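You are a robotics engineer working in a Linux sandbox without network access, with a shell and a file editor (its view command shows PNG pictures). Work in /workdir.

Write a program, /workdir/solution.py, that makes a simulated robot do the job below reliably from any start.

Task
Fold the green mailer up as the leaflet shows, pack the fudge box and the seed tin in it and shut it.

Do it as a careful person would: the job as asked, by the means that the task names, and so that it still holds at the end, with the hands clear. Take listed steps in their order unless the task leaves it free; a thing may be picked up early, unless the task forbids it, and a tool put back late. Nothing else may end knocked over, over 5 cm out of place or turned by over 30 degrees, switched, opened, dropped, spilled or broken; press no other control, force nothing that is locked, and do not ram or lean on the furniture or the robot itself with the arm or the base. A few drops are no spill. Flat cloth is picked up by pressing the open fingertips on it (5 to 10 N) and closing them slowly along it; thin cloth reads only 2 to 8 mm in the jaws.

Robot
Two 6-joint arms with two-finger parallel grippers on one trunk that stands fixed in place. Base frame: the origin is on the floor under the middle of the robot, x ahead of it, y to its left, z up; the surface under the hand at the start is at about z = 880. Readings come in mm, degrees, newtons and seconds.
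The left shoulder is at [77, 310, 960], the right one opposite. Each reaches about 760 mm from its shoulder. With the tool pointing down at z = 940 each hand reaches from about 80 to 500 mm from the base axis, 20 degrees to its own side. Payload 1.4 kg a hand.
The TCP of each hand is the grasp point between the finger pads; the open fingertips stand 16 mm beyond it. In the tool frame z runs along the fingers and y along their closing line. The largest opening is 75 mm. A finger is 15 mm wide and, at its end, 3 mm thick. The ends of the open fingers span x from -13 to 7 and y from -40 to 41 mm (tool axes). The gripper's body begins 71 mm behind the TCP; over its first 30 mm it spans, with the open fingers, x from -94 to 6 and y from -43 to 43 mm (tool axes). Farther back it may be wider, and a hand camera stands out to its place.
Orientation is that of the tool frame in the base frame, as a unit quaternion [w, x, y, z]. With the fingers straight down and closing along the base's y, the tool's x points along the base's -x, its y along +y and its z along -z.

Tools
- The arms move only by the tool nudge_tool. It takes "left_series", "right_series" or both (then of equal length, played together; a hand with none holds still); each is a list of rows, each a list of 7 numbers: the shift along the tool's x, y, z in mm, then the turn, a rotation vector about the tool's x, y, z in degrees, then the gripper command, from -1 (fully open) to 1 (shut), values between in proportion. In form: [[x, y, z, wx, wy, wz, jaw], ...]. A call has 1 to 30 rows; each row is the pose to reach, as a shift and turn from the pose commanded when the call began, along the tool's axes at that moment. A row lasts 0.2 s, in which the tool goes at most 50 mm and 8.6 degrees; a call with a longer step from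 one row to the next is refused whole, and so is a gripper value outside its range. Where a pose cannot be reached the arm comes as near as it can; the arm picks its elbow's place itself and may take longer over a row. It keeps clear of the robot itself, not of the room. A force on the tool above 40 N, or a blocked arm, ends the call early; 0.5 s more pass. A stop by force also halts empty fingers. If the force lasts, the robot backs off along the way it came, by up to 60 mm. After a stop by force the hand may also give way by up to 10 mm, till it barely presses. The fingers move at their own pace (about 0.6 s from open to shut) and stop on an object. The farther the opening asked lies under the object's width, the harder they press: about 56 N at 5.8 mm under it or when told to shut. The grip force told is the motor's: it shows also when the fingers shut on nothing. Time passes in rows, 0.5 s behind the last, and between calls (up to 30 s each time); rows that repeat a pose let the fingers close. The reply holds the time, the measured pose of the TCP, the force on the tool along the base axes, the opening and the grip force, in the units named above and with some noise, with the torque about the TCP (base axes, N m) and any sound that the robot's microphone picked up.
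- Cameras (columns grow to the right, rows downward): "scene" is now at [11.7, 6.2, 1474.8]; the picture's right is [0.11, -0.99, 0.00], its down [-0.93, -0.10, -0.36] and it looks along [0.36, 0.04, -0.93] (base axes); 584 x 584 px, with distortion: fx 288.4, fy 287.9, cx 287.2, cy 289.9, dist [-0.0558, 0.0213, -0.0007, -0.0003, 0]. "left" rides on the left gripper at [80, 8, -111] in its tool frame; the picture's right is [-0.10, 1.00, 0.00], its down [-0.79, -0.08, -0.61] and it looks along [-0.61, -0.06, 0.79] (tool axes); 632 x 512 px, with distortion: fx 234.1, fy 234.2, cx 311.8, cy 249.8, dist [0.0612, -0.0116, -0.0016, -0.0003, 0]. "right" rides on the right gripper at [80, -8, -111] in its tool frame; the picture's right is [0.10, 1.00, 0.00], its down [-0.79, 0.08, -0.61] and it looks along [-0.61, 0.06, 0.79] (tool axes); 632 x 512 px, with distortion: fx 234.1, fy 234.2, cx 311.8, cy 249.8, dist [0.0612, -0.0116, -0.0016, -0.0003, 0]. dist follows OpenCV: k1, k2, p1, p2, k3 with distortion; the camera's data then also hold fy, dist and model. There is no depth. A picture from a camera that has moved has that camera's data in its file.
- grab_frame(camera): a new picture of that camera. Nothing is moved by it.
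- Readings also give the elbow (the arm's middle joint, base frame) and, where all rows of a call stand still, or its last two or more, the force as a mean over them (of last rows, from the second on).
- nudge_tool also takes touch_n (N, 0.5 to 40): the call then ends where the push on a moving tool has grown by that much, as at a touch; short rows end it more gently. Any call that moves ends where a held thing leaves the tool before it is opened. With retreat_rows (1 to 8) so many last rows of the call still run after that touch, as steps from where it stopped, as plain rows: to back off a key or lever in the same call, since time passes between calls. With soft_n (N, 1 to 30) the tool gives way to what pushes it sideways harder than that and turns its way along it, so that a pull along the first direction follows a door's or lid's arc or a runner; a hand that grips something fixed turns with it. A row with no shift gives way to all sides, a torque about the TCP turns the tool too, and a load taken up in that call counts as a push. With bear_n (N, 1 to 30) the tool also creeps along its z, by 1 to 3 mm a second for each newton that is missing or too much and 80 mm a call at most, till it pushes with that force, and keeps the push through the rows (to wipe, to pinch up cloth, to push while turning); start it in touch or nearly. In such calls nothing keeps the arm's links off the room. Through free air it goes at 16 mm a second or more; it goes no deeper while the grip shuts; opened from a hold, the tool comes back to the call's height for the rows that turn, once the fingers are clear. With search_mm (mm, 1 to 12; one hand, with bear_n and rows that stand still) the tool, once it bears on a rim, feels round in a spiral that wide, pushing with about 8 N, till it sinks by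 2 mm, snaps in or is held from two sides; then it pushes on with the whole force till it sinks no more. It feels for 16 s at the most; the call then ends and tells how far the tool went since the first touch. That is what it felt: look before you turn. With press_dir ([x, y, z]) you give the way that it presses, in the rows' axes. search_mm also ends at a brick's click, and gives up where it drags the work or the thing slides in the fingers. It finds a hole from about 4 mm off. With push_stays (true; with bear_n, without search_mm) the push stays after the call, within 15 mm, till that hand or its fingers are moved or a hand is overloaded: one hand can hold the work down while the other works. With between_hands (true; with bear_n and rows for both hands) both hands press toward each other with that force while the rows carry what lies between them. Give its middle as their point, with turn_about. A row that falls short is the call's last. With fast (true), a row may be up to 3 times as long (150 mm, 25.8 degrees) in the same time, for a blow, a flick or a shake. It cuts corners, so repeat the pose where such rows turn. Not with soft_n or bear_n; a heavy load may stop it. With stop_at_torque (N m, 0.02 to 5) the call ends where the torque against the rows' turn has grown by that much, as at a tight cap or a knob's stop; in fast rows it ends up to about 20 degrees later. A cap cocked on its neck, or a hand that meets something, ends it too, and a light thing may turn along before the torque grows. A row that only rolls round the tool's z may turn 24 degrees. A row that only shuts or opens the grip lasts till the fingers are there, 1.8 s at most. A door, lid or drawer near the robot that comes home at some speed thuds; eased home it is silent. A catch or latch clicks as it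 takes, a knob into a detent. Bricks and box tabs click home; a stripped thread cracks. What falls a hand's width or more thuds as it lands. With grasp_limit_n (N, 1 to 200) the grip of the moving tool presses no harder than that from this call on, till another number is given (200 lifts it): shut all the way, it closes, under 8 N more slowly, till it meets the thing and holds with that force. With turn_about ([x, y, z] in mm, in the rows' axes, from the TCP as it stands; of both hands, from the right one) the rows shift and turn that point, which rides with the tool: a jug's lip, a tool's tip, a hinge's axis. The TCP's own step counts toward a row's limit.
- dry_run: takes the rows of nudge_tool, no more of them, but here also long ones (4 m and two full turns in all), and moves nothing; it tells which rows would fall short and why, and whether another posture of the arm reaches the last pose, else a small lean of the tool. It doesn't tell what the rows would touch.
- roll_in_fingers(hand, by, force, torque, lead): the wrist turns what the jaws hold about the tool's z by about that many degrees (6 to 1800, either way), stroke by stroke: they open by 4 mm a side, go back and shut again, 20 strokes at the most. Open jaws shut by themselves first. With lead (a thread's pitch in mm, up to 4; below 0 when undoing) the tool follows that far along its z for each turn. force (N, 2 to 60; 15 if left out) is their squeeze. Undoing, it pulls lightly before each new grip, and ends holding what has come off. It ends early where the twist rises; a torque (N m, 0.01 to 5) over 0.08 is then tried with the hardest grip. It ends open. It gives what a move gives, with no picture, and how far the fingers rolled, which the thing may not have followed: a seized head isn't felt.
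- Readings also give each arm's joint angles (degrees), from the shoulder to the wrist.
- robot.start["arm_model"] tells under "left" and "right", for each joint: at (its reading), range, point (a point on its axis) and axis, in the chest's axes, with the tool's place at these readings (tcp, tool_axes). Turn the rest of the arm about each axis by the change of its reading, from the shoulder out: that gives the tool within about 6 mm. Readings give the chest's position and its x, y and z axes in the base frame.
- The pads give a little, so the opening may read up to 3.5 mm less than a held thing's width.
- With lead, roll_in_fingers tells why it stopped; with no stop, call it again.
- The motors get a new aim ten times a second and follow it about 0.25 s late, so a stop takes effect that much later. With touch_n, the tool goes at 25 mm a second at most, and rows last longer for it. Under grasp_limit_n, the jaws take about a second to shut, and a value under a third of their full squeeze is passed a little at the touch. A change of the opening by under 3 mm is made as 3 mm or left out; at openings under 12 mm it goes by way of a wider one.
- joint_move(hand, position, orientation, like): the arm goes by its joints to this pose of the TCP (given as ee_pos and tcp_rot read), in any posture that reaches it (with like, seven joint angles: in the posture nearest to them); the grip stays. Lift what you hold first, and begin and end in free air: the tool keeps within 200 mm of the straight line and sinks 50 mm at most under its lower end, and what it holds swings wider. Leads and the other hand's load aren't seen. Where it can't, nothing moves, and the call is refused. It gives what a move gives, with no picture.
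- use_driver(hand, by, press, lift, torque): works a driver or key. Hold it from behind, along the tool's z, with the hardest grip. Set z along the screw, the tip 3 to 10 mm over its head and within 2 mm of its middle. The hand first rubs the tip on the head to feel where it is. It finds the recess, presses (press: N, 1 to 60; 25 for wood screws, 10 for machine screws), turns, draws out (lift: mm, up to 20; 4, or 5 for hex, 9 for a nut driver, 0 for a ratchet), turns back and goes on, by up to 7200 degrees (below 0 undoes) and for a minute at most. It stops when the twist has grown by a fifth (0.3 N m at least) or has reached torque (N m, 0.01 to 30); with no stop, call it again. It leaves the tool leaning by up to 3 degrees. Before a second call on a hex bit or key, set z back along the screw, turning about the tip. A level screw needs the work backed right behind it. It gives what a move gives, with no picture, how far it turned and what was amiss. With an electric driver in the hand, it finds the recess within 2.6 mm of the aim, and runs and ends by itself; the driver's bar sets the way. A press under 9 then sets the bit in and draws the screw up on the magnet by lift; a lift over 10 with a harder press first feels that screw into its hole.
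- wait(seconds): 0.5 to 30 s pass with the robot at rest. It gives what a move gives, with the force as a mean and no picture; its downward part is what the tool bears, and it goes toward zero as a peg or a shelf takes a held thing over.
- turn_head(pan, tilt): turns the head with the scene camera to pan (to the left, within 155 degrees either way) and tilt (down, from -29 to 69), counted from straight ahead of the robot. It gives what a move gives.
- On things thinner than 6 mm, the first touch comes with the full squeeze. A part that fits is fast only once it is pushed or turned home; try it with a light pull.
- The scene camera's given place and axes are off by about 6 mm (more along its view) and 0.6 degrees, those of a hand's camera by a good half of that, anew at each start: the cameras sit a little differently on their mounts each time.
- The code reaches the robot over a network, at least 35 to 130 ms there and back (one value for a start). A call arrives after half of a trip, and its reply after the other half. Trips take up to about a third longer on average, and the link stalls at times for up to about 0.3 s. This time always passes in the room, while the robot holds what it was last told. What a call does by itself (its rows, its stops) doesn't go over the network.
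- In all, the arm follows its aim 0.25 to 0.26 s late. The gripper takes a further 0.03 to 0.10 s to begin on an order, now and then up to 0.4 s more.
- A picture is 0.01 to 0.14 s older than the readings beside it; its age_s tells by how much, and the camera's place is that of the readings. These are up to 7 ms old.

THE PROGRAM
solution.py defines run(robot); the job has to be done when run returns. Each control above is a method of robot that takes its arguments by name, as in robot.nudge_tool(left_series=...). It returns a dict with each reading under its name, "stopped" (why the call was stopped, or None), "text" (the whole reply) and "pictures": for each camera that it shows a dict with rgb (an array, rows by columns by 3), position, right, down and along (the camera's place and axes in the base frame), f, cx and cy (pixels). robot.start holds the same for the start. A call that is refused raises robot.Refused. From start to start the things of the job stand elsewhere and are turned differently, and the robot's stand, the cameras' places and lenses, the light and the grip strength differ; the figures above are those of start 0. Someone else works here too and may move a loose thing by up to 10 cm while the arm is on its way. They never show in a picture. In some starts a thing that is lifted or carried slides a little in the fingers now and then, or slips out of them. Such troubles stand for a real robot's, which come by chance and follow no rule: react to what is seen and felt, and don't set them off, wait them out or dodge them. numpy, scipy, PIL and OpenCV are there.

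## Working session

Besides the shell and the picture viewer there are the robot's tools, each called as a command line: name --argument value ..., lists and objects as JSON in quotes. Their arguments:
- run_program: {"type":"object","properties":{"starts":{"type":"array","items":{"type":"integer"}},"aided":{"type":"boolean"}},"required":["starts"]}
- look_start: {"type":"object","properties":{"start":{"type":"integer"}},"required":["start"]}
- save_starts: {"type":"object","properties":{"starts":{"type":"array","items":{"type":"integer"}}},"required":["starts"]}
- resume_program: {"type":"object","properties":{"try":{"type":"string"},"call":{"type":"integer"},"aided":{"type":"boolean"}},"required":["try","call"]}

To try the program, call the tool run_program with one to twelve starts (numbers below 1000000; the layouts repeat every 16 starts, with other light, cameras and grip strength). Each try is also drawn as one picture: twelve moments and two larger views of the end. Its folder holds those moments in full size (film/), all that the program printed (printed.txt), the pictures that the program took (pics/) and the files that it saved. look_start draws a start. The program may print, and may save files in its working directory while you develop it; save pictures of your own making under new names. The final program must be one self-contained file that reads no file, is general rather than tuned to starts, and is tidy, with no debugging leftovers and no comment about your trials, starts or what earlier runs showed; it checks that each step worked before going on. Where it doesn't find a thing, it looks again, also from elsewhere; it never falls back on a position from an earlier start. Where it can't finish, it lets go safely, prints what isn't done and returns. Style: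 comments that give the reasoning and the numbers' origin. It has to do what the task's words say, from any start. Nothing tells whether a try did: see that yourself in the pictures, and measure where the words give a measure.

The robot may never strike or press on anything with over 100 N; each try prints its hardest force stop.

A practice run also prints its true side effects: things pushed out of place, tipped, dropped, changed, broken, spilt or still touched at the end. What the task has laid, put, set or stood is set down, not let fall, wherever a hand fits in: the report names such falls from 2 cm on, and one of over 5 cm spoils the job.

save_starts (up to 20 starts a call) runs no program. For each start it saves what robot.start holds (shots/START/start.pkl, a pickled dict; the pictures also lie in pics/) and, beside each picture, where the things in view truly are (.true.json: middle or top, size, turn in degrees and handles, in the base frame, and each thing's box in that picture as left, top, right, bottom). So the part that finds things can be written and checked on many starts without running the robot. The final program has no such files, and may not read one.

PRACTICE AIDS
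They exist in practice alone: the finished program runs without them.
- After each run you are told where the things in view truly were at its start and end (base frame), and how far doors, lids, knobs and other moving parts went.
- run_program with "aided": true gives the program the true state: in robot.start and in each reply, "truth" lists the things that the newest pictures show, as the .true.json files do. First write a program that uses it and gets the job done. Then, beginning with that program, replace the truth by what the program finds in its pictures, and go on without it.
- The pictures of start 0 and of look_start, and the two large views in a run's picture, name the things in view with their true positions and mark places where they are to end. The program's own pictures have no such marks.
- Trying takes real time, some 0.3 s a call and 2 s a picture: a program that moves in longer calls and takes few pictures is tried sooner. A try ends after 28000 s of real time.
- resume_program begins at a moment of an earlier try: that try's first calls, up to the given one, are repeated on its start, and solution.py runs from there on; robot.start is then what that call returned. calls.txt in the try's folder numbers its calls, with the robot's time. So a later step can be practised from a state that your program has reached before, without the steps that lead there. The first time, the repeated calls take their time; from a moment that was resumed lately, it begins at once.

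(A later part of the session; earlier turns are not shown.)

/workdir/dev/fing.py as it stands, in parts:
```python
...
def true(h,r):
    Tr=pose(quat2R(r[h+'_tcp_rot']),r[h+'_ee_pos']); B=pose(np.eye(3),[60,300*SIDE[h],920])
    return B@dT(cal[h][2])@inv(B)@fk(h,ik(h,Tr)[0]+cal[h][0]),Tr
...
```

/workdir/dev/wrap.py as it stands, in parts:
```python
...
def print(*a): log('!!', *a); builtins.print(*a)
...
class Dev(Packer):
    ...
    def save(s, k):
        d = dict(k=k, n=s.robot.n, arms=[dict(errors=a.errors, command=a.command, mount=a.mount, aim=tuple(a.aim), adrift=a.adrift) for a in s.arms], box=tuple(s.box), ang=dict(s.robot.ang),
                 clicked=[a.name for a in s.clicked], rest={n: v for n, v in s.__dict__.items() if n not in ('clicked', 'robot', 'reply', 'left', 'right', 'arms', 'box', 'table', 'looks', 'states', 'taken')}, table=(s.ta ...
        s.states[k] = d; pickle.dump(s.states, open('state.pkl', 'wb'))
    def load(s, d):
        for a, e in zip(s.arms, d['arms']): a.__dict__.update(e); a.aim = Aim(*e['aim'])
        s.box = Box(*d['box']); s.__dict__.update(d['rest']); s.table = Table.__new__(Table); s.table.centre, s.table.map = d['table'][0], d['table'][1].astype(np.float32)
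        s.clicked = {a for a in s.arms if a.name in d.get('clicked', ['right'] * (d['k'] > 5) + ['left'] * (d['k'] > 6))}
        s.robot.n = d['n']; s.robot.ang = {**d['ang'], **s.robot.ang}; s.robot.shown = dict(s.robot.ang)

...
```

```bash
cd /workdir; sed -n 330,930p src/f_job.py | head -c 29500
```

```text
                    for at, *held in pairs]

        def check_edge():
            # Without the card before it, the finger would run some 30 mm past its aim.
            if self.lag(arm) @ self.box.pose[:3, 1] > 23:
                raise Trouble('the finger has slipped off the edge')

        flat = self.fold('front') < 13
        if flat:
            self.push_blank()
        options = product((6, 14), [(28, 180), (40, 180), (14, 0)], (40, 85), self.arms[::-1],
                          product((40, 35, 44), (0, -10, 20)))
        how = self.choose([(arm, u, posture, pitch, held)
                           for pitch, posture, u, arm, held in options], stances, -8)
        arm, holder = how[0], self.other(how[0])
        stand, start = ((-5, 0), 0) if flat else ((8, 46), self.fold('front') - 10)
        # Bent by 35 degrees, the back crease keeps about 6, which hold the edge 20 mm up.
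        top = 35 - np.clip(self.fold('back') - 5, 0, 10)
        self.approach({holder: lambda: hold(how, *stand).withdrawn(0, 45),
                       arm: lambda: on_arc(how, start, 0, off=8, drop=-45)})
        self.move({holder: [hold(how, *stand).withdrawn(0, 3), hold(how, *stand)]})
        # The card is 3 mm thick, so the finger must come along the table, which it feels for.
        drop = self.feel_table(arm, on_arc(how, 0, 0, off=8)) if flat else 0
        self.move({arm: [on_arc(how, start, 0, 8, drop), on_arc(how, start, 0, -4, drop)]}, step=8)
        if flat:
            self.move({arm: [on_arc(how, 0, drop=drop + 0.5)], holder: [hold(how, *stand, 4)]},
                      step=12, hold=1)
            check_edge()
            # A corner under the shoulder beam (x < 160) cannot rise: both hands slide it out.
            nearest = self.box.cloud()[:, 0].min()
            if nearest < 162:
                self.box = self.box.slid(0, (175 - nearest) / self.box.pose[0, 1], 0)
                self.move({arm: [on_arc(how, 0, drop=drop)], holder: [hold(how, *stand)]}, step=5)
                raise Trouble('the blank lay too near and had to be slid out first')
            # Friction holds the pad up on the edge with some 6 N. Beyond that it is on the table.
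            for depth in np.arange(2, 10, 1.5):
                if self.upward_force(arm) < 8:
                    self.move({arm: [on_arc(how, 0, drop=drop + depth)]})
            self.expect({'base': 8, 'back': 8})
            self.move({arm: [on_arc(how, angle, drop=drop, hinge=66.5)
                             for angle in (0.5, 1.5, *np.linspace(3, top, 11))]}, hold=6)
            self.move({arm: [on_arc(how, *at, hinge=66.5) for at in ((22, 7), (12, 3), (10, 0, 9))]
                       + [on_arc(how, 3, 0, 8, drop), on_arc(how, 3, 0, -4, drop)]})
            self.move({arm: [on_arc(how, 3, drop=drop)]}, step=12)
            check_edge()
            self.move({holder: [hold(how, -12, gap, 2) for gap in (0, 15, 30, 46)]}, hold=1)
            self.move({holder: [hold(how, 8, against=2)]}, swing=5)
        # Folded far over, the wall presses its ears on the side panels, which bends them back.
        self.expect({'front': 85, 'left front ear': -16, 'right front ear': -16})
        if start < 38:
            self.move({arm: [on_arc(how, angle, np.interp(angle, [35, 55], [10, 7]), drop=drop)
                             for angle in np.arange(start + 3, 42, 5)]})
        self.move({arm: [on_arc(how, angle, np.interp(angle, [110, 155], [7, 11]))
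                         for angle in np.linspace(max(start, 40), 140, 13)[1:]],
                   holder: [hold(how, 3)]}, step=14)
        # The push now runs along the stiff fingers, so the last degrees are taken one by one.
        for angle in (145, 150, 155):
            if self.upward_force(arm) < 17:
                self.move({arm: [on_arc(how, angle, 11)]})
        self.move({arm: [arm.aim]}, hold=12)
        self.move({arm: [on_arc(how, angle, 0) for angle in (140, 120, 100, 85, 70)]
                   + [on_arc(how, 70, 0, drop=-40)]}, step=25)
        self.move({holder: [hold(how, 3).withdrawn(0, 50)]})

    def raise_back(self, held_at, top, hold):
        """The right hand presses on the mailer held_at mm from its middle, so that the bend in the
        back crease lifts the lid off the table. One left finger goes under it from the side, swings
        lid and back wall over to the angle top and stays there for hold rows."""
        left, right = self.left, self.right

        def under_lid(angle, force=1.5, u=90, lid=None):
            # The pad lies only 25 degrees off the lid, or it would wedge the wing up instead. The
            # hand rolls with the lid, which keeps the other finger off it.
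            axes = (turn(Z, angle / 9 - 30) @ turn(V, -25) @ turn(U, 0.62 * angle)
                    @ np.column_stack([-V, Z, -U]))
            # The lid's own crease gives by about a tenth of the wall's angle.
            frame = folded('lid', {'back': angle, 'lid': angle / 10 if lid is None else lid})
            point = apply(frame, (u, 222, -np.interp(angle, [0, 30], [-5, 3])))
            return self.aim(left, point + OPEN / 2 * axes[:, 1], axes, OPEN, force * frame[:3, 2])

        def press():
            # 24 N hold some 10 N sideways by friction.
            return self.aim(right, (held_at, -32, CARD + 2), leaning(30, 0, -110), 0, -24 * Z)

        self.slide(360, 130, (15, 5))
        start, rest = max(self.fold('back') - 12, self.fold('back') / 6), top / 2
        self.approach({right: lambda: press().withdrawn(0, 75),
                       left: lambda: under_lid(start, 0, 180).withdrawn(0, 35)})
        self.expect({'base': 0, 'back': rest, 'lid': 2, 'left wing': 15})
        self.move({right: [press().withdrawn(0, 4), press()]}, step=25)
        self.move({left: [under_lid(start, 0, 175), under_lid(start, 0)]
                   + [under_lid(angle) for angle in np.linspace(start, top, 9)[1:]]},
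                  step=25, hold=hold)
        back = [under_lid(angle, 0, lid=2) for angle in np.linspace(top, rest - 10, 5)[1:]]
        self.move({left: back + [back[-1].withdrawn(90)]}, step=30)
        self.move({right: [press().withdrawn(0, 75)]}, step=30)

    # ------------------------------------------------------------------------------ ears and sides

    def ears_in(self, arm):
        return min(self.fold(f'{arm.name} {wall} ear') for wall in ('back', 'front')) > 62

    def fold_ears(self, arm):
        """Sweep the two ears on this hand's side in to 165 degrees, which leaves about 85."""
        # The mailer lies nearer the left arm, so the wrists need different postures.
        postures = {self.left: [(30, 22, -15), (35, 0, -15)],
                    self.right: [(45, 25, 150), (40, 0, 195)]}[arm]
        back_axes, front_axes = (leaning(*posture) for posture in postures)
        self.approach({arm: lambda: self.aim(arm, (215, 30, 65), back_axes)})
        for wall, sign, axes in (('back', 1, back_axes), ('front', -1, front_axes)):
            def behind(angle, force=0, radius=50):
                name = f'right {wall} ear'
                return self.push(arm, name, {name: angle}, (105 + radius, 86 * sign), axes, force)

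            start = min(self.fold(f'{arm.name} {wall} ear'), 0) - 16
            self.expect({f'{arm.name} {wall} ear': 85})
            self.move({arm: [behind(start, radius=88), behind(start)]
                       + [behind(angle, 1 + angle / 160) for angle in range(5, 166, 20)]},
                      step=45, swing=8, hold=7)
            self.move({arm: [behind(angle) for angle in (135, 105, 75)]
                       + [self.aim(arm, (190, -20, 45), front_axes)]}, step=45, swing=8)

    def fold_left_ears(self):
        self.slide(375, 130, (60, 20))
        self.hold_front([self.right], self.free_way(390, 130))
        self.fold_ears(self.left)
        self.release(self.right)

    def fold_right_ears(self):
        self.slide(390, 130)
        self.hold_front([self.left])
        self.fold_ears(self.right)
        self.release(self.left)

    def at_side(self, arm, u, z, lean, gap=0, force=(0, 0)):
        """An aim in the cross-section of a side wall, with the jaws closing in that plane. The
        gripper's body points toward the lid, so it is tilted away from it."""
        return self.aim(arm, (u, -20, z), turn(V, lean) @ leaning(0, 18, -90), gap,
                        (force[0], 0, force[1]))

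    def astride_side(self, arm, inner, outer, force=(0, 0)):
        """The same, given by the places (u, z) of the two fingertips."""
        du, dz = np.subtract(outer, inner)
        return self.at_side(arm, *np.add(inner, outer) / 2, np.degrees(np.arctan2(-dz, du)),
                            np.hypot(du, dz), force)

    def raise_side(self, arm, grip, roll, pitch, height):
        """The other hand tips the mailer by its grip; a finger goes under the side at this height
        and stands it up, and the jaws take it between them."""
        holder = self.other(arm)
        names = [f'{arm.name} {name}' for name in SIDE]
        if self.fold(names[2]) > 40:
            # Rolled before but not locked, it stands like a hook, which the open jaws go round.
            self.approach({arm: lambda: self.astride_side(arm, (106, 96), (144, 32)).withdrawn(50)})
            self.move({arm: [self.astride_side(arm, (106, 96), (144, 32))]})
            self.expect({names[0]: 88})
        else:
            self.approach({arm: lambda: self.at_side(arm, 268, height + 35, 52)})
            self.move({arm: [self.at_side(arm, 265, height, 52)],
                       holder: [self.tilted(holder, grip, roll, pitch)]}, step=30, hold=1)
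            self.move({arm: [self.at_side(arm, 222, height, 52)]})
            arc = [self.at_side(arm, 108.4 + 112 * cosd(angle) + 4 * sind(angle),
                                1.5 + 112 * sind(angle) - 4 * cosd(angle),
                                52 - max(angle - 70, 0) / 4, force=(-sind(angle), cosd(angle)))
                   for angle in (12 + height / 3, 28, 42, 56, 70, 85, 98)]
            self.expect(dict(zip(names, (90, 28, 15))))
            self.sprung = dict(zip(names, (50, 10, 10)))
            self.move({arm: arc, holder: [self.tilted(holder, grip, 0, pitch).pressing(-8 * Z)]},
                      step=30)
        self.move({arm: [self.astride_side(arm, (73, 100), (118, 56), (-1.5, -1))],
                   holder: [self.tilted(holder, grip, 0, -pitch / 10).pressing(-5 * Z)]}, step=12)

    def roll_over(self, arm):
        """The outer finger backs the wall, the inner one rolls its top over the ears. Squeezed at
        its foot, the inner wall's tabs click into the slots of the base."""
        self.expect({f'{arm.name} {name}': angle for name, angle in (
            ('front ear', 90), ('back ear', 90), ('wall top', 81), ('inner wall', 99))})
        self.sprung = {f'{arm.name} {name}': angle for name, angle in zip(SIDE, (51, 35, 62))}
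        if arm is self.right:
            self.sprung['back'] = 73
        self.expect({'front': 89.5, 'back': 89.5})
        self.move({arm: [self.astride_side(arm, (58, 76), (111, 43), (0, -2)),
                         self.astride_side(arm, (55, 58), (111, 33), (0, -2))]}, step=16)
        self.move({arm: [self.astride_side(arm, (57, 38), (111, 22), (0, -1)),
                         self.astride_side(arm, (72, 17), (111, 13))]}, step=16)
        # When all goes well, the hand stays within 7 mm of its aim.
        if np.linalg.norm(self.lag(arm)) > 15:
            raise Trouble('the side does not roll over')
        clicks = self.clicks
        for go in range(4):
            self.move({arm: [self.at_side(arm, 99 + go, 10, -2, 30)]}, step=16, hold=1)
            self.move({arm: [self.at_side(arm, 102 + go, 10, 0)]}, hold=3)
            # Outer wall, ear and inner wall lie within 9.5 mm once the tabs are over their slots.
            if self.width(arm) < 12:
                # A light grip slides down the outer wall and takes the inner one along. The jaws
                # do not always ease off unless they open a little first.
                grip = self.at_side(arm, 105, 11, 0)
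                rows = [grip.opened(13)] * 3 + [grip] * 6 if go else [grip] * 2
                self.move({arm: rows + [self.at_side(arm, 105, 9, 0, force=(0, -11))]},
                          step=6, hold=1, grasp_limit_n=7)
                self.move({arm: [self.at_side(arm, 105, z, 0, 30) for z in (8, 25)]},
                          step=10, hold=1, grasp_limit_n=200)
            if self.clicks > clicks:
                self.clicked.add(arm)
                return
        raise Trouble('the tabs do not click')

    def side_locked(self, arm):
        """Locked, the three creases add up to 270 degrees; else they spring back to about 150."""
        angles = [self.fold(f'{arm.name} {name}') for name in SIDE]
        return arm in self.clicked and angles[0] > 80 and sum(angles) > 220

    def lock_right_side(self):
        """The back wall still leans out and holds its ear too high for the side to roll over it.
        So the left hand pulls it upright by the other ear."""
        left, right = self.left, self.right

        def on_ear(wall):
            folds = {'back': wall, 'right back ear': self.fold('left back ear')}
            frame = folded('right back ear', folds)  # aims are written for the right hand
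            return self.aim(left, apply(frame, (149, 110.5, CARD / 2)),
                            frame[:3, :3] @ turn(Z, -38) @ turn(U, 90))

        self.slide(390, 130)
        self.raise_side(right, self.hold_front([left]), 11.5, 10, 30)
        # While the left hand changes its grip, only friction on the table holds the mailer against
        # the side's spring. That takes some 4 N on the ears, which hold the hand 6 mm up.
        for _ in range(3):
            if self.lag(right)[2] < 6:
                self.move({right: [right.aim.moved(shift(-3 * Z))]})
        before = self.box.pose
        self.release(left)
        self.approach({left: lambda: on_ear(self.fold('back')).withdrawn(55).opened(35)})
        if apart(before, self.box.pose)[0] > 15:
            raise Trouble('the mailer has slid away')
        self.pinch(left, on_ear(self.fold('back')))
        # Past upright, the wall itself would be in the way of the side's top.
        self.move({left: [on_ear(86), on_ear(87).pressing(-6 * Z)]}, step=8, swing=5, hold=1)
        self.expect({'back': 87})
        self.look()
        self.roll_over(right)
        self.release(right)
        self.release(left, 35)

    def hold_right_side(self):
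        right = self.right
        self.approach({right: lambda: self.at_side(right, 105, 25, 0, 40).withdrawn(65)})
        grip = self.at_side(right, 105, 25, 0)
        self.pinch(right, grip)
        self.move({right: [grip.pressing(-6 * Z)]})
        return grip

    def push_wing_back(self):
        """Lifting the lid has bent its left wing forward, where the rising side would catch it."""
        def before_wing(wing, lid):
            point = self.on_panel('right wing', {'right wing': wing, 'lid': lid}, 138, 195, 7)
            return self.aim(self.left, point, turn(V, 52) @ leaning(0, 18, -90))

        self.approach({self.left: lambda: before_wing(45, 0).withdrawn(60)})
        self.expect({'left wing': -5, 'lid': -4})
        # The lid's crease gives nearly as much as the wing's.
        self.move({self.left: [before_wing(45, 0), before_wing(-32, -22)]}, hold=5)
        self.move({self.left: [before_wing(-8, -8), before_wing(-8, -8).withdrawn(70)]})

    def lock_left_side(self):
        self.slide(390, 130)
        grip = self.hold_right_side()
        if not self.ears_in(self.left):
            self.fold_ears(self.left)
        for _ in range(3):
            if self.fold('left wing') > 2:
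                self.push_wing_back()
                self.watch(self.left)
                self.look()
        self.raise_side(self.left, grip, 8, 0, 6)
        self.look()
        self.roll_over(self.left)
        self.release(self.left)
        self.release(self.right)

    # -------------------------------------------------------------------------------------- goods

    def spot(self, view, name, near, half):
        """A good as the view shows it. With wood all round, it lies not on the board but lower."""
        def at_height(place, board):
            return level(*place[:2, 3], self.box.pose[2, 3] + board + GOODS[name][2] / 2,
                         yaw_of(place))

        good = find_good(view, name, at_height(near, BOARD), half)
        if good is not None:
            around = apply(good, np.insert(SQUARE * GOODS[name][:2] * [0.3, 0.9], 2, -10, axis=1))
            columns, rows = view.project(around).T
            if map_coordinates(view.wood(good[:3, 3]), [rows, columns], order=0).all():
                return find_good(view, name, at_height(good, 0), 20)
        return good

    def find(self, name):
        """Look for a good with the scene camera: with the arms aside, and with the head turned."""
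        for pan in (None, -30, 30, 0):
            if pan is not None:
                for arm in self.arms:
                    self.park(arm)
                self.robot.turn_head(pan=pan, tilt=65)
            good = self.spot(self.view(), name, MIDDLE, 380)
            if good is not None:
                return good
        raise Trouble(f'the {name} is not to be seen')

    def pack(self, name, u, squeeze):
        """Take a good by its long sides and set it down u mm to the right of the base's middle.
        There the hand must lean 28 degrees away from the open lid. If it cannot take the good at
        that slant, the good touches down with one end and swivels level in the light grip."""
        def grip(arm, slant, angle):
            foot = good @ level(0, 0, -GOODS[name][2] / 2, angle)
            return Box(foot, {}).aim(arm, (0, 0, 4), leaning(0, slant, -90), OPEN)

        def stances(how):
            aim = grip(*how)
            return [{how[0]: aim.withdrawn(*off)} for off in ((0, 0), (0, 45), (55, 30))]

        def best_grip():
            while sites:
                self.slide_tray(sites[0], (25, 5))
                clear = [how for how in product(self.arms[::-1], (28, 40, 14, 0), (90, -90))
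                         if all(self.clear_of_mailer(how[0], s[how[0]]) for s in stances(how))]
                with suppress(Trouble):
                    return self.choose(clear, stances)
                sites.pop(0)
            raise Trouble(f'the {name} lies out of reach')

        def place():
            return self.aim(arm, (-arm.side * u, 6, CARD + 4), leaning(0, max(how[1], 28), -90))

        def holds():
            return self.width(arm) > GOODS[name][1] - 7

        def check_grip():
            if not holds():
                raise Trouble(f'the {name} is not in the hand')

        def set_down(aim, above):
            self.move({arm: [aim.withdrawn(0, above), aim.withdrawn(0, 15), aim]}, hold=1)
            self.move({arm: [aim.opened(63)] * 2}, grasp_limit_n=200)
            self.move({arm: [aim.opened(63).withdrawn(20, 55)]}, step=30)

        # The tray stands well away from the goods, but so that the right hand reaches into it.
        sites = [60, 95]
        good = self.find(name) if self.goods[name] is None else self.goods[name]
        for _ in range(5):
            how = best_grip()
            arm = how[0]
            if arm is self.left:
                self.park(self.right)
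            self.travel(arm, grip(*how).withdrawn(55, 30))
            before, good = good, self.spot(self.view(arm), name, good, 120)
            if good is None:
                self.park(arm)
                good = self.find(name)
            if (apart(before, good) < [15, 20]).all():
                break
        else:
            raise Trouble(f'the {name} does not lie still')
        self.goods[name] = good
        self.travel(arm, grip(*how).withdrawn(0, 45))
        for above in (7, 0):  # halfway down its sides first, so as not to press hard on its top
            self.move({arm: [grip(*how).withdrawn(0, above)]}, step=15, hold=1)
            if self.lag(arm)[2] > 6:
                raise Trouble(f'a finger has come down on the {name}')
        taken = arm.aim.opened(0)
        self.move({arm: [taken]}, grasp_limit_n=squeeze)
        check_grip()
        load = [(x, 0, 12 - x * sind(how[1]), 32) for x in (-30, 0, 30)]
        try:
            self.move({arm: [taken.withdrawn(0, 35)]}, step=15)
            check_grip()
            self.travel(arm, place().withdrawn(0, 100), load)
            check_grip()
            self.look()
            set_down(place(), 90)
        finally:
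            if arm.aim.gap == 0 and holds():  # something went wrong on the way: put it back
                self.travel(arm, taken.withdrawn(0, 35), load)
                set_down(taken, 30)

    def is_packed(self, name):
        """Whether the scene camera shows the good on the base, clear of walls and wings."""
        near = self.box.pose @ shift((CARD + GOODS[name][2] / 2) * Z)
        good = find_good(self.view(), name, near, 60, light=0.6)  # the lid shades it
        if good is None:
            return False
        corners = np.insert(SQUARE * GOODS[name][:2] / 2, 2, 0, axis=1)
        return bool((np.abs(apply(inv(near) @ good, corners)[:, :2]) < [88, 72]).all())

    # ---------------------------------------------------------------------------------------- lid

    def on_panel(self, name, folds, u, v, inside=0):
        """A point of the blank, inside mm off the middle of the card, with these folds changed."""
        return apply(folded(name, {**self.box.folds, **folds}), (u, v, CARD / 2 + inside))

    def take_flap(self):
        """The left hand holds the lid by the tuck flap."""
        def grip(lean):
            # Tilted back by more, the hand would be out of reach; the crease gives instead.
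            tilt = max(self.fold('back') + self.fold('lid') + self.fold('flap') - 90, -3)
            return self.aim(self.left, self.on_panel('flap', {}, 60, 286.5),
                            turn(U, tilt) @ leaning(lean, 0, 0))

        lean = self.choose((50, 70, 30), lambda lean: [
            {self.left: grip(lean).withdrawn(back)} for back in (0, 60)], ample=2)
        self.approach({self.left: lambda: grip(lean).withdrawn(60).opened(50)})
        self.pinch(self.left, grip(lean))

    def fold_flap(self):
        """One left finger pushes the flap over, till the other comes down behind the lid and the
        jaws can squeeze the two together. The right hand, which holds the lid, bears the push.
        So as to twist that grip little, the finger pushes high up and near the middle."""
        left, right, held, bent = self.left, self.right, self.right.aim, self.fold('flap')

        def jaws(angle, gap=58, force=0, radius=48):
            tilt = turn(U, self.fold('back') + self.fold('lid') - 90)
            axes = tilt @ leaning(65, 10, 180)
            # The finger's lower corner, which does the pushing, is 6 mm under its middle.
            finger = self.on_panel('flap', {'flap': angle}, 18, 261.5 + radius, -3) + 6 * Z
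            return self.aim(left, finger - gap / 2 * axes[:, 1], axes, gap,
                            -force * (turn(U, angle) @ tilt)[:, 1])

        self.travel(left, jaws(-28, radius=100))
        self.expect({'flap': 65})
        self.move({left: [jaws(-28)]})
        # The flap goes no further than 115 degrees. Till the finger meets it, the bracing would
        # only slide the mailer, so the push begins where it stands.
        for angle, gap in ((8, 58), (32, 58), (55, 58), (90, 58), (108, 54), (120, 45)):
            push = jaws(angle, gap, 5 * (angle > bent))
            bracing = held.pressing(-push.force * [1, 1, 0] * (angle < 90))
            self.move({left: [push], right: [bracing]})
            if self.lag(left)[2] > 15:
                raise Trouble('the flap does not give way')
        self.move({left: [left.aim]}, hold=5)
        self.move({left: [jaws(105, 62), jaws(80, 62), jaws(55, 62), jaws(40, 62, radius=85)]})

    def fork(self, arm, u, inside, gap=62, lid=None):
        """The aim of jaws that reach over the lid's edge from the side."""
        lid = self.fold('lid') if lid is None else lid
        posture = (75, 0, 180) if arm is self.right else (55, 0, 0)
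        return self.aim(arm, self.on_panel('lid', {'lid': lid}, u, 193.5, inside),
                        turn(U, self.fold('back') + lid - 90) @ leaning(*posture), gap)

    def take_wing(self, arm):
        """The open jaws come from behind the wing and slide over the lid's edge, which wedges the
        wing in; shut, they press it flat against the lid. The near finger passes 25 mm behind the
        lid, or 37 after a miss, since the wing's tip may lean back by 10."""
        for behind in (56, 68):
            self.approach({arm: lambda: self.fork(arm, 180, -behind)})
            self.expect({arm.name + ' wing': 170})
            self.move({arm: [self.fork(arm, *at) for at in ((140, -behind), (130, -10), (100, 8))]},
                      step=18)
            self.move({arm: [self.fork(arm, 68, 8)]}, step=12)
            self.move({arm: [self.fork(arm, 68, 2, 0)]}, hold=3)
            if 4 < self.width(arm) < 10:  # two layers of card read 6
                return
            self.leave_wing(arm)
        raise Trouble(f'the {arm.name} hand has missed the wing')

    def leave_wing(self, arm):
        """Pressed flat for some seconds, the wing springs back to about 100 degrees."""
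        self.expect({arm.name + ' wing': 100})
        self.move({arm: [self.fork(arm, *at) for at in [(68, 2)] * 3 + [(110, 8), (160, 0)]]},
                  step=16)

    def fold_lid_edges(self):
        left, right = self.left, self.right

        def holding(lid):
            return self.fork(right, 68, 2, 0, lid)

        def swing(lid, hold=0):
            angles = np.linspace(self.fold('lid'), lid, 7)[1:]
            self.move({right: [holding(angle) for angle in angles]}, hold=hold)
            self.expect({'lid': lid})

        self.slide_tray(0, (20, 4))
        self.take_flap()
        self.take_wing(right)
        self.release(left)
        if self.fold('lid') > 8:  # if the step is repeated; at a slant the hands would meet
            swing(0)
        # Seen edge-on and against the leaflet, the held lid is misjudged by up to 7 degrees.
        upright = {name: self.fold(name) for name in ('back', 'lid')}
        self.take_wing(left)
        self.expect(upright)
        self.move({left: [left.aim]}, hold=15)
        self.leave_wing(left)
        self.fold_flap()
        # A push on the upright lid would only slide the mailer. Held as it is now, the lid can be
        # swung forward, and then keeps a slant on which a finger can bear down.
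        most = self.choose((55, 50, 45, 40), lambda lid: [{right: holding(lid)}], 0, 1)
        swing(most, hold=6)
        swing(0.6 * most - 6)
        self.leave_wing(right)

    def lid_edges_in(self):
        return (min(self.fold('left wing'), self.fold('right wing')) > 86 and self.fold('flap') > 48
                and self.fold('lid') > 12)

    def shut(self):
        """The flap has to be bent past square to get in behind the front wall. So the left hand
        draws the lid half down, takes the corner of lid and flap between its jaws and squeezes it
        while it guides the flap in; a right finger keeps the mailer from sliding away."""
        left, right = self.left, self.right

        def jaws(pitch):
            return turn(U, pitch) @ leaning(27, 0, 180)

        def on_lid(lid, pitch, depth=40, gap=54, force=0):
            """The far finger on the lid, depth mm from its corner."""
            off = 1.5 + depth * sind(max(pitch - lid, 0))
            point = self.on_panel('lid', {'lid': lid}, 0, 261.5 - depth, -off)
            return self.aim(left, point + gap / 2 * jaws(pitch)[:, 1], jaws(pitch), gap, -force * Z)

        def drawing(lid):
            # The pad rubs down the lid as it goes, which holds the light mailer on the table. But
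            # the flap's edge would jam on the near finger unless that has risen past it by then.
            return on_lid(lid, np.interp(lid, [16, 36], [20, -5]),
                          np.interp(lid, [8, 40, 50], [5, 10, 18]), OPEN)

        def check_way():
            # When all goes well, the hand stays within 7 mm of its aim.
            if np.linalg.norm(self.lag(left)) > 12:
                raise Trouble('the lid has jammed')

        def astride(lid, flap, force=0):
            back = self.on_panel('lid', {'lid': lid}, 0, 221.5, -1.5)
            front = self.on_panel('flap', {'lid': lid, 'flap': flap}, 0, 301.5, -1.5)
            return self.aim(left, (back + front) / 2, jaws(lid + flap / 2 - 90),
                            np.linalg.norm(back - front), force * V)

        def backstop(force=0, off=0):
            return self.aim(right, (25, 71 + off, 42), leaning(50, -15, -80), 0, -force * V)

        self.slide_tray()
        start = min(self.fold('lid'), 45) - 7
        self.approach({left: lambda: drawing(start).withdrawn(65),
                       right: lambda: backstop(off=24).withdrawn(45)})
        self.expect({'lid': 90, 'flap': 90})
        self.sprung = {'lid': 42, 'flap': 68}
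        self.move({left: [drawing(start)], right: [backstop(off=13), backstop()]})
        self.move({left: [drawing(lid) for lid in np.l
```

```bash
cd /workdir/dev; cat > /tmp/top9.py <<'E'
import sys,json,numpy as np,cv2
sys.path.insert(0,'/workdir')
from PIL import Image
import solution as S
f='/workdir/runs/096_start313/pics/006_scene'
j=json.load(open(f+'.json')); im=np.array(Image.open(f+'.png').convert('RGB'))
print(j)
R=np.array([j['right'],j['down'],j['along']]); p=np.array(j['position'])
N=900; sc=1.5
yy,xx=np.meshgrid(950-np.arange(N)*sc, 1100-np.arange(N)*sc)
P=np.stack([xx,yy,np.full_like(xx,740.)],-1).reshape(-1,3)
C=(P-p)@R.T
K=np.array([[j.get('fx',j.get('f')),0,j['cx']],[0,j.get('fy',j.get('f')),j['cy']],[0,0,1]])
uv,_=cv2.projectPoints(C,np.zeros(3),np.zeros(3),K,np.array(j['dist']))
uv=uv.reshape(N,N,2).astype(np.float32)
top=cv2.remap(im,uv[...,0],uv[...,1],cv2.INTER_LINEAR)
def px(x,y): return int((950-y)/sc),int((1100-x)/sc)
for g in range(-400,1101,100):
    cv2.line(top,px(g,-400),px(g,950),(0,0,255),1); cv2.line(top,px(-250,g),px(1100,g),(0,0,255),1)
    cv2.putText(top,str(g),px(g,945),0,.4,(255,255,0)); cv2.putText(top,str(g),px(1080,g),0,.4,(255,255,0))
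for r in (461,600,700): cv2.circle(top,px(60,-300),int(r/sc),(255,0,0),1)
Image.fromarray(top).save('/tmp/top9.png')
E
python3 /tmp/top9.py
```

```text
{'position': [5.3, 53.4, 1489.3], 'right': [0.7211, -0.6928, 0.0], 'down': [-0.5754, -0.5989, -0.5569], 'along': [0.3859, 0.4016, -0.8306], 'f': 302.1, 'cx': 287.2, 'cy': 289.9, 'fy': 301.6, 'dist': [-0.0558, 0.0213, -0.0007, -0.0003, 0], 'model': 'radial', 'age_s': 0.041}
```

View /tmp/top9.png

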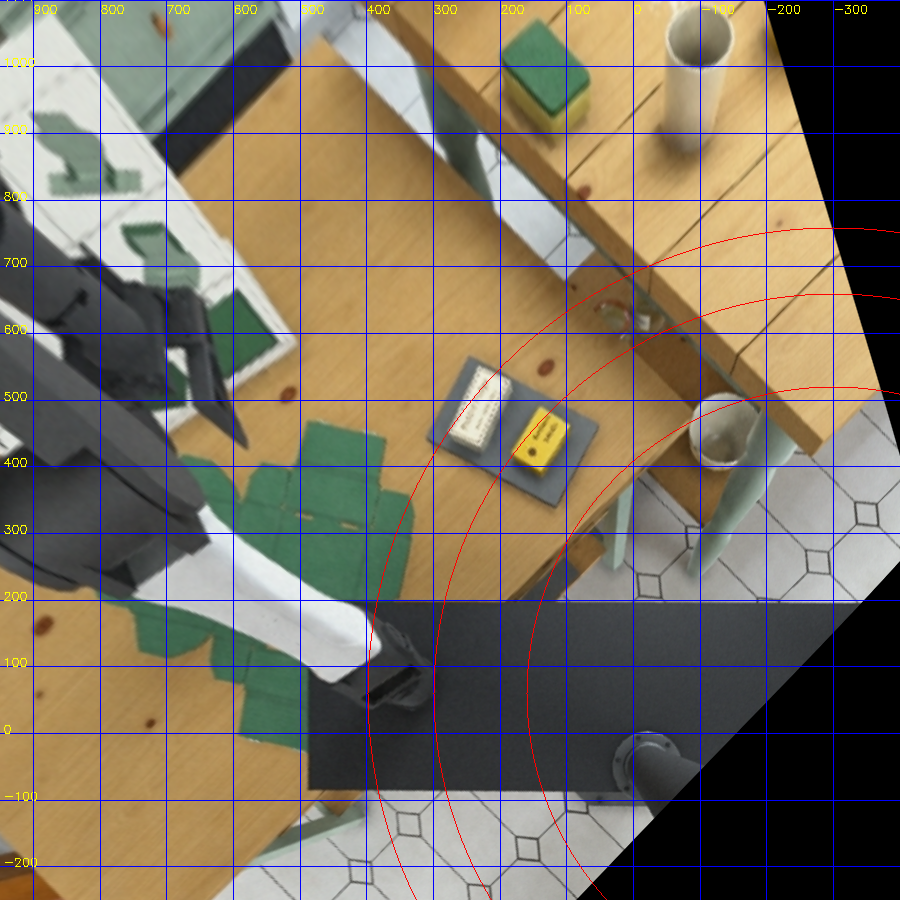

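```bash
cd /workdir; ls dev | head -100 | tr '\n' ' '; echo; python3 - <<'E'
import glob,json,pickle
import numpy as np
rows={}
for d in sorted(glob.glob('shots/*'),key=lambda d:int(d.split('/')[1])):
    n=int(d.split('/')[1])
    fs=glob.glob(d+'/pics/*scene*.true.json')
    if not fs: continue
    t=json.load(open(fs[0]))
    t=t if isinstance(t,list) else t.get('things',t)
    rows[n]=t
n=sorted(rows)[0]; print(len(rows), str(rows[n])[:700])
E
```

```text
L beam.py c1.pkl c2.pkl c5.pkl c6.pkl c7.pkl cal1.py cal2.py camerr.py camlib.py cast.pkl cast.py cast2.py cast3.pkl cast3.py chk.py clear.py core.py e_.py ed.py fake.py fg1.py fg2.py fg3.py fing.py fit0.py fit1.py fl1.py fviews.pkl g1.py g1x.py g2.py g2x.py g3.py g3x.py g4.py g5.py g6.py gcases.pkl gcases2.pkl geo.py goods_list.py hcases.pkl how.py how2.py ip.py k1.pkl k1.py k2.py kin.py lab.py lg map16.py map7.py map9.py mk.py mont.py mot.py o1.py o10.py o11.pkl o11.py o12.py o13.py o14.pkl o14.py o15.py o16.py o17.py o18.py o19.py o2.py o20.py o21.py o3.pkl o3.py o4.py o5.py o6.py o7.py o8.py o9.py off.py old opt.py p1.py p2.py p3.py p4.py p5.py p6.py p7.py pcases.pkl pk1.py pk2.py plan.py plan_views.py pm.py probe1.py 
116 [{'name': 'green mailer', 'centre': [352.0, 92.0, 741.0], 'size': [216.0, 133.0, 3.0], 'yaw': -76.0, 'tilt': 0, 'foot_top_z': [740.0, 743.0], 'box': [229, 244, 313, 296]}, {'name': 'fudge box', 'centre': [465.0, -228.0, 759.0], 'size': [105.0, 50.0, 20.0], 'yaw': 94.0, 'tilt': 0, 'foot_top_z': [749.0, 769.0], 'box': [367, 232, 406, 253]}, {'name': 'green mailer inside', 'top': [356.0, 93.0, 743.0], 'size': [172.0, 106.0], 'yaw': -76.0}, {'name': 'seed tin', 'centre': [565.0, -226.0, 758.0], 'size': [80.0, 52.0, 19.0], 'yaw': 87.0, 'tilt': 0, 'foot_top_z': [749.0, 768.0], 'box': [371, 204, 399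, 225]}, {'name': 'coffee bean beaker', 'centre': [390.0, -600.0, 920.0], 'size': [72.0, 72.0, 80.0],
```

```bash
cd /workdir; python3 - <<'E'
import glob,json
import numpy as np
L={}
for d in sorted(glob.glob('shots/*'),key=lambda d:int(d.split('/')[1])):
    n=int(d.split('/')[1])
    for f in glob.glob(d+'/pics/*.true.json'):
        for t in json.load(open(f)):
            if t['name'] in('green mailer','fudge box','seed tin','green mailer leaflet'):
                L.setdefault(n,{})[t['name']]=(*t['centre'][:2],t.get('yaw'))
for n in sorted(L,key=lambda n:(n%16,n))[:120:2]:
    print(n%16,n,{k.split()[-1]:v for k,v in L[n].items()})
E
cat dev/fake.py | head -60; head -30 dev/map9.py
```

```text
"""Reach check: the job on a perfect kinematic robot.  fake.py [-v] starts..."""
exec(open('core.py').read())
import sys, traceback
from multiprocessing import Pool
LOUD = '-v' in sys.argv
def things(st):
    tr = json.load(open(glob.glob(f'/workdir/shots/{st}/pics/*scene.true.json')[0])); tr = tr if isinstance(tr, list) else tr['things']; return {t['name']: t for t in tr}
class Robot:
    class Refused(Exception): pass
    def __init__(s, st): s.start = start_of(st); s.t = 0
    def nudge_tool(s, fast=False, grasp_limit_n=None, **k):
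        for name, rows in k.items():
            P = [np.eye(4)] + [from_six(np.array(r[:6])) for r in rows]
            worst = np.max([apart(A, B) for A, B in zip(P, P[1:])], 0) / (3 if fast else 1)
            if (worst > [50, 8.6]).any() or max(abs(r[6]) for r in rows) > 1: OUT.append(f'   ROW TOO LONG {caller()} {worst} {max(abs(r[6]) for r in rows)}')
        s.t += len(rows) * .2 + .6
        return dict(s.start, stopped=None, text='click' if grasp_limit_n == 7 else '', left_width=5, right_width=5)
    def joint_move(s, **k): return dict(s.start)
def caller():
    f = sys._getframe(1); chain = []
    while f and f.f_code.co_name != 'one':
        if f.f_code.co_name not in ('play', 'move', 'step', '<lambda>', 'nudge_tool'): chain.append(f'{f.f_code.co_name}:{f.f_lineno}')
        f = f.f_back
    return '<'.join(chain[:3])
class Fake(Packer):
    def look(s): s.seen = s.box.folds
    def view(s, arm=None): return None
    def lag(s, arm): s.nl = getattr(s, "nl", 0) + 1; return Z * 2.5 * (s.nl % 3 == 0)
    def upward_force(s, arm): return 0
    def width(s, arm): return 50 if arm.aim.gap == 0 and ('pack' in caller() or 'holds' in caller()) else max(arm.aim.gap, 2)
    def push_blank(s):
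        look = s.look
        def moved():
            look()
            if 'approach' not in caller(): s.box = Box(level(*{310: (322, 140, 740, -72), 329: (337, 183, 740, -103)}[round(s.box.pose[0, 3])]), {})
        s.look = moved; super().push_blank(); del s.look
    def find(s, name): return s.goods[name]
    def spot(s, v, name, near, half): return s.goods[name]
    def play(s, rows, **o):
        n = max(map(len, rows.values())); res = []
        for k in range(n):
            st = {a: rows[a][min(k, len(rows[a]) - 1)] if a in rows else a.aim for a in s.arms}; B = {}; r = {}
            for a, aim in st.items(): q, m = a.angles_for(aim); (c,), rad = a.balls(q, aim.gap); B[a] = (c, rad); r[a.name[0] + 'joint'] = m; r[a.name[0] + 'table'] = (c[:, 2] - rad)[8:].min() - 740
            for a in rows: r[a.name[0] + 'plate'] = self_clearance(*B[a], (np.zeros((1, 3)), 0)).min()
            r['arms'] = (np.linalg.norm(B[s.left][0][:, None] - B[s.right][0], axis=2) - B[s.left][1][:, None] - B[s.right][1]).min() - 38
            res.append({k: v for k, v in r.items() if k == 'arms' or k[0] in [a.name[0] for a in rows]})
        low = {k: round(min(r[k] for r in res)) for k in res[0]}; low = {k: v for k, v in low.items() if v < LIMIT}
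        if low: OUT.append(f'   {caller()} {low}')
        return super().play(rows, **o)
    def free_way(s, *a, **k):
        way = super().free_way(*a, **k); t = f'   site{len(way)} {way[-1][:2, 3]} {yaw_of(way[-1]):.0f}'; OUT[0] += t * (t != getattr(s, 'lt', '')); s.lt = t; return way
def table_of(st, blank):
    ds = [d for d in sorted(glob.glob('/workdir/runs/*_start*')) if int(d.split('start')[1]) % 16 == st and d > '/workdir/runs/048' and os.path.exists(d + '/state.pkl') and 0 in pickle.load(open(d + '/state.pkl', 'rb')) and len(glob.glob(d + '/pics/00[1-9]_scene.png'))]
    v = View(pic(glob.glob(ds[-1] + '/pics/00[1-9]_scene.png')[0]) if ds else start_of(st)['pictures']['scene'])
    v.pose = blank.pose @ inv(search_box(v, blank, 40, np.arange(-4, 5), 3)[1].pose) @ v.pose
    t = Table(v, blank)
    if not ds: OUT[0] += ' (no parked picture)'
    return t
LIMIT = 8 if LOUD else 2
def one(st):
exec(open('core.py').read())
def topmap(v,c=np.array([330,380,741.]),n=520,cell=1.25):
    im=np.clip(v.from_above(v.rgb,c,cell,n),0,255).astype(np.uint8)
    im=np.ascontiguousarray(im.transpose(1,0,2)[::-1,::-1])
    def px(x,y): return int(n-(y-c[1])/cell), int(n-(x-c[0])/cell)
    for x in range(-300,1000,100):
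        cv2.line(im,px(x,-400),px(x,1100),(255,255,255) if x else (255,0,0),1); cv2.putText(im,str(x),(2,px(x,0)[1]-2),0,.4,(255,255,0),1)
    for y in range(-200,1100,100):
        cv2.line(im,px(-450,y),px(1050,y),(255,255,255) if y else (255,0,0),1); cv2.putText(im,str(y),(px(0,y)[0]+2,2*n-5),0,.4,(255,255,0),1)
    cv2.polylines(im,[np.array([px(*q) for q in ((-81,-420),(145,-420),(145,420),(-81,420))])],True,(255,0,255),1)
    return im,px
def draw(im,px,b,col=(0,255,255)):
    for F,p in zip(b.frames(),PANELS.values()): cv2.polylines(im,[np.array([px(*q[:2]) for q in apply(F,p.corners)])],True,col,1)
if __name__=='__main__':
    v=View(pic('/workdir/runs/087_start9/pics/008_scene.png'),find_tints(start_of(9)['pictures'])['scene']); b=Box(level(213,495,740,-12),{})
    for f in ('006','008'):
        w=View(pic(f'/workdir/runs/087_start9/pics/{f}_scene.png')); r=search_box(w,Box(level(400,150,740,-90),{}),400,np.arange(-180,180,5),cell=8); s,g=search_box(w,r[1],20,np.arange(-4,5),cell=3); print(r[0],s,g.pose[:3,3],yaw_of(g.pose))
    fit_box([v],b,(0,0,0),{},(6,.6),(14,10,6,4,3,3))
    im,px=topmap(v); draw(im,px,b); draw(im,px,Box(level(410,150,740,-82),{}),(0,0,255))
    for r in (200,400,600): cv2.circle(im,px(60,300),int(r/1.25),(255,0,0),1)
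    Image.fromarray(im).save('/tmp/v.png')Traceback (most recent call last):
  File "<stdin>", line 8, in <module>
TypeError: string indices must be integers, not 'str'
```

```bash
cd /workdir; python3 - <<'E'
import glob,json
import numpy as np
L={}
for d in sorted(glob.glob('shots/*'),key=lambda d:int(d.split('/')[1])):
    n=int(d.split('/')[1])
    for f in glob.glob(d+'/pics/*.true.json'):
        tr=json.load(open(f)); tr=tr if isinstance(tr,list) else tr['things']
        for t in tr:
            if t['name'] in('green mailer','fudge box','seed tin','green mailer leaflet'):
                L.setdefault(n%16,{})[t['name']]=(*t['centre'][:2],t.get('yaw'))
for n in sorted(L):
    print(n,{k.split()[-1]:v for k,v in L[n].items()})
E
sed -n '/def shut/,$p' src/f_job.py | tail -85; awk 'length>100' solution.py | wc -l; wc -l solution.py; grep -n -i -E "open\(|pickle|truth|imwrite|\.save|start [0-9]|layout|TODO|debug" solution.py
```

```text
0 {'mailer': (352.0, 92.0, -76.0), 'box': (465.0, -228.0, 94.0), 'tin': (565.0, -226.0, 87.0)}
1 {'mailer': (369.0, 151.0, -92.0), 'box': (481.0, -165.0, -50.0), 'tin': (401.0, -225.0, -57.0)}
2 {'mailer': (428.0, 110.0, -31.0), 'box': (400.0, -291.0, 65.0), 'tin': (488.0, -338.0, 58.0)}
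3 {'mailer': (331.0, 84.0, -59.0), 'box': (416.0, -285.0, 120.0), 'tin': (505.0, -240.0, 113.0)}
4 {'mailer': (484.0, 166.0, -62.0), 'box': (507.0, -293.0, 24.0), 'tin': (543.0, -386.0, 17.0)}
5 {'mailer': (310.0, 138.0, -79.0), 'box': (301.0, -295.0, 153.0), 'tin': (350.0, -208.0, 146.0)}
6 {'mailer': (430.0, 118.0, -112.0), 'box': (493.0, -296.0, -76.0), 'tin': (395.0, -315.0, -83.0)}
7 {'mailer': (334.0, 149.0, -77.0), 'box': (591.0, -39.0, 18.0), 'tin': (616.0, -136.0, 11.0)}
8 {'mailer': (329.0, 183.0, -98.0), 'box': (489.0, -236.0, -169.0), 'tin': (475.0, -136.0, -177.0)}
9 {'mailer': (213.0, 495.0, -12.0), 'box': (468.0, 237.0, -25.0), 'tin': (421.0, 148.0, -32.0)}
10 {'mailer': (365.0, 118.0, -105.0), 'box': (465.0, -172.0, -11.0), 'tin': (441.0, -269.0, -18.0)}
11 {'mailer': (336.0, 166.0, -106.0), 'box': (569.0, -320.0, -125.0), 'tin': (490.0, -259.0, -132.0)}
12 {'mailer': (440.0, 82.0, -68.0), 'box': (514.0, -257.0, -104.0), 'tin': (419.0, -227.0, -111.0)}
13 {'mailer': (466.0, 216.0, -88.0), 'box': (380.0, -174.0, 16.0), 'tin': (402.0, -271.0, 9.0)}
14 {'mailer': (367.0, 2.0, -93.0), 'box': (516.0, -264.0, 18.0), 'tin': (542.0, -361.0, 11.0)}
15 {'mailer': (346.0, 95.0, -83.0), 'box': (601.0, -256.0, -129.0), 'tin': (527.0, -189.0, -136.0)}
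            off = 1.5 + depth * sind(max(pitch - lid, 0))
            point = self.on_panel('lid', {'lid': lid}, 0, 261.5 - depth, -off)
            return self.aim(left, point + gap / 2 * jaws(pitch)[:, 1], jaws(pitch), gap, -force * Z)

        def drawing(lid):
            # The pad rubs down the lid as it goes, which holds the light mailer on the table. But
            # the flap's edge would jam on the near finger unless that has risen past it by then.
            return on_lid(lid, np.interp(lid, [16, 36], [20, -5]),
                          np.interp(lid, [8, 40, 50], [5, 10, 18]), OPEN)

        def check_way():
            # When all goes well, the hand stays within 7 mm of its aim.
            if np.linalg.norm(self.lag(left)) > 12:
                raise Trouble('the lid has jammed')

        def astride(lid, flap, force=0):
            back = self.on_panel('lid', {'lid': lid}, 0, 221.5, -1.5)
            front = self.on_panel('flap', {'lid': lid, 'flap': flap}, 0, 301.5, -1.5)
            return self.aim(left, (back + front) / 2, jaws(lid + flap / 2 - 90),
                            np.linalg.norm(back - front), force * V)

        def backstop(force=0, off=0):
            return self.aim(right, (25, 71 + off, 42), leaning(50, -15, -80), 0, -force * V)

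        self.slide_tray()
        start = min(self.fold('lid'), 45) - 7
        self.approach({left: lambda: drawing(start).withdrawn(65),
                       right: lambda: backstop(off=24).withdrawn(45)})
        self.expect({'lid': 90, 'flap': 90})
        self.sprung = {'lid': 42, 'flap': 68}
        self.move({left: [drawing(start)], right: [backstop(off=13), backstop()]})
        self.move({left: [drawing(lid) for lid in np.linspace(start, 50, 7)[1:]]}, step=8, hold=1)
        check_way()
        self.move({left: [astride(56, 66)]}, step=12)
        for force, *way in ((2, (52, 85)), (4, (55, 97), (57, 109)), (4, (66, 109)),
                            (3, (73, 108))):
            check_way()
            self.move({left: [astride(*angles, force) for angles in way], right: [backstop(force)]},
                      step=12, hold=1)
        self.move({left: [on_lid(74, 25), on_lid(77, 10), on_lid(84, 0), on_lid(90, -8, force=3),
                          on_lid(91, -8, force=10)]}, step=8, hold=6)
        self.move({left: [on_lid(90, -8).withdrawn(0, up) for up in (0, 8, 25, 60)],
                   right: [backstop(off=20), backstop(off=24).withdrawn(45)]}, step=12)

    def let_go(self):
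        """Open both hands and take them away, as far as that can still be done."""
        for action, arm in product((self.release, self.park), self.arms):
            try:
                action(arm)
            except (Trouble, self.robot.Refused) as trouble:
                print(f'The {arm.name} hand stays where it is: {trouble}.')

    def steps(self):
        """What is to be done, how, and what shows that it is done."""
        return [
            ('raise the front wall', self.raise_front, lambda: self.fold('front') > 78),
            # At first the finger would lift the base, so that is held. Then the lid sweeps over the
            # base, and holding the side panel next to it is enough.
            ('lift the lid', lambda: self.raise_back(45, 76, 0), lambda: self.fold('back') > 25),
            ('raise the back wall', lambda: self.raise_back(178, 136, 20),
             lambda: self.fold('back') > 57),
            ('fold the left ears in', self.fold_left_ears, lambda: self.ears_in(self.left)),
            ('fold the right ears in', self.fold_right_ears, lambda: self.ears_in(self.right)),
            ('lock the right side', self.lock_right_side, lambda: self.side_locked(self.right)),
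            ('lock the left side', self.lock_left_side, lambda: self.side_locked(self.left)),
            # 9 N carry the light carton and leave it whole; the tin bears more.
            ('pack the fudge box', lambda: self.pack('fudge box', -34, 9),
             lambda: self.is_packed('fudge box')),
            ('pack the seed tin', lambda: self.pack('seed tin', 38, 16),
             lambda: self.is_packed('seed tin')),
            ('fold wings and flap in', self.fold_lid_edges, self.lid_edges_in),
            ('shut the lid', self.shut, lambda: self.fold('lid') > 86 and self.fold('flap') > 80)]


def run(robot):
    packer = Packer(robot)
    steps = packer.steps()
    try:
        packer.get_ready()
        while steps:
            packer.step(*steps[0])
            steps.pop(0)
    except (Trouble, robot.Refused) as trouble:
        print(f'Stopped: {trouble}. Not done: {"; ".join(step[0] for step in steps)}.')
        packer.let_go()
0
1852 solution.py
```

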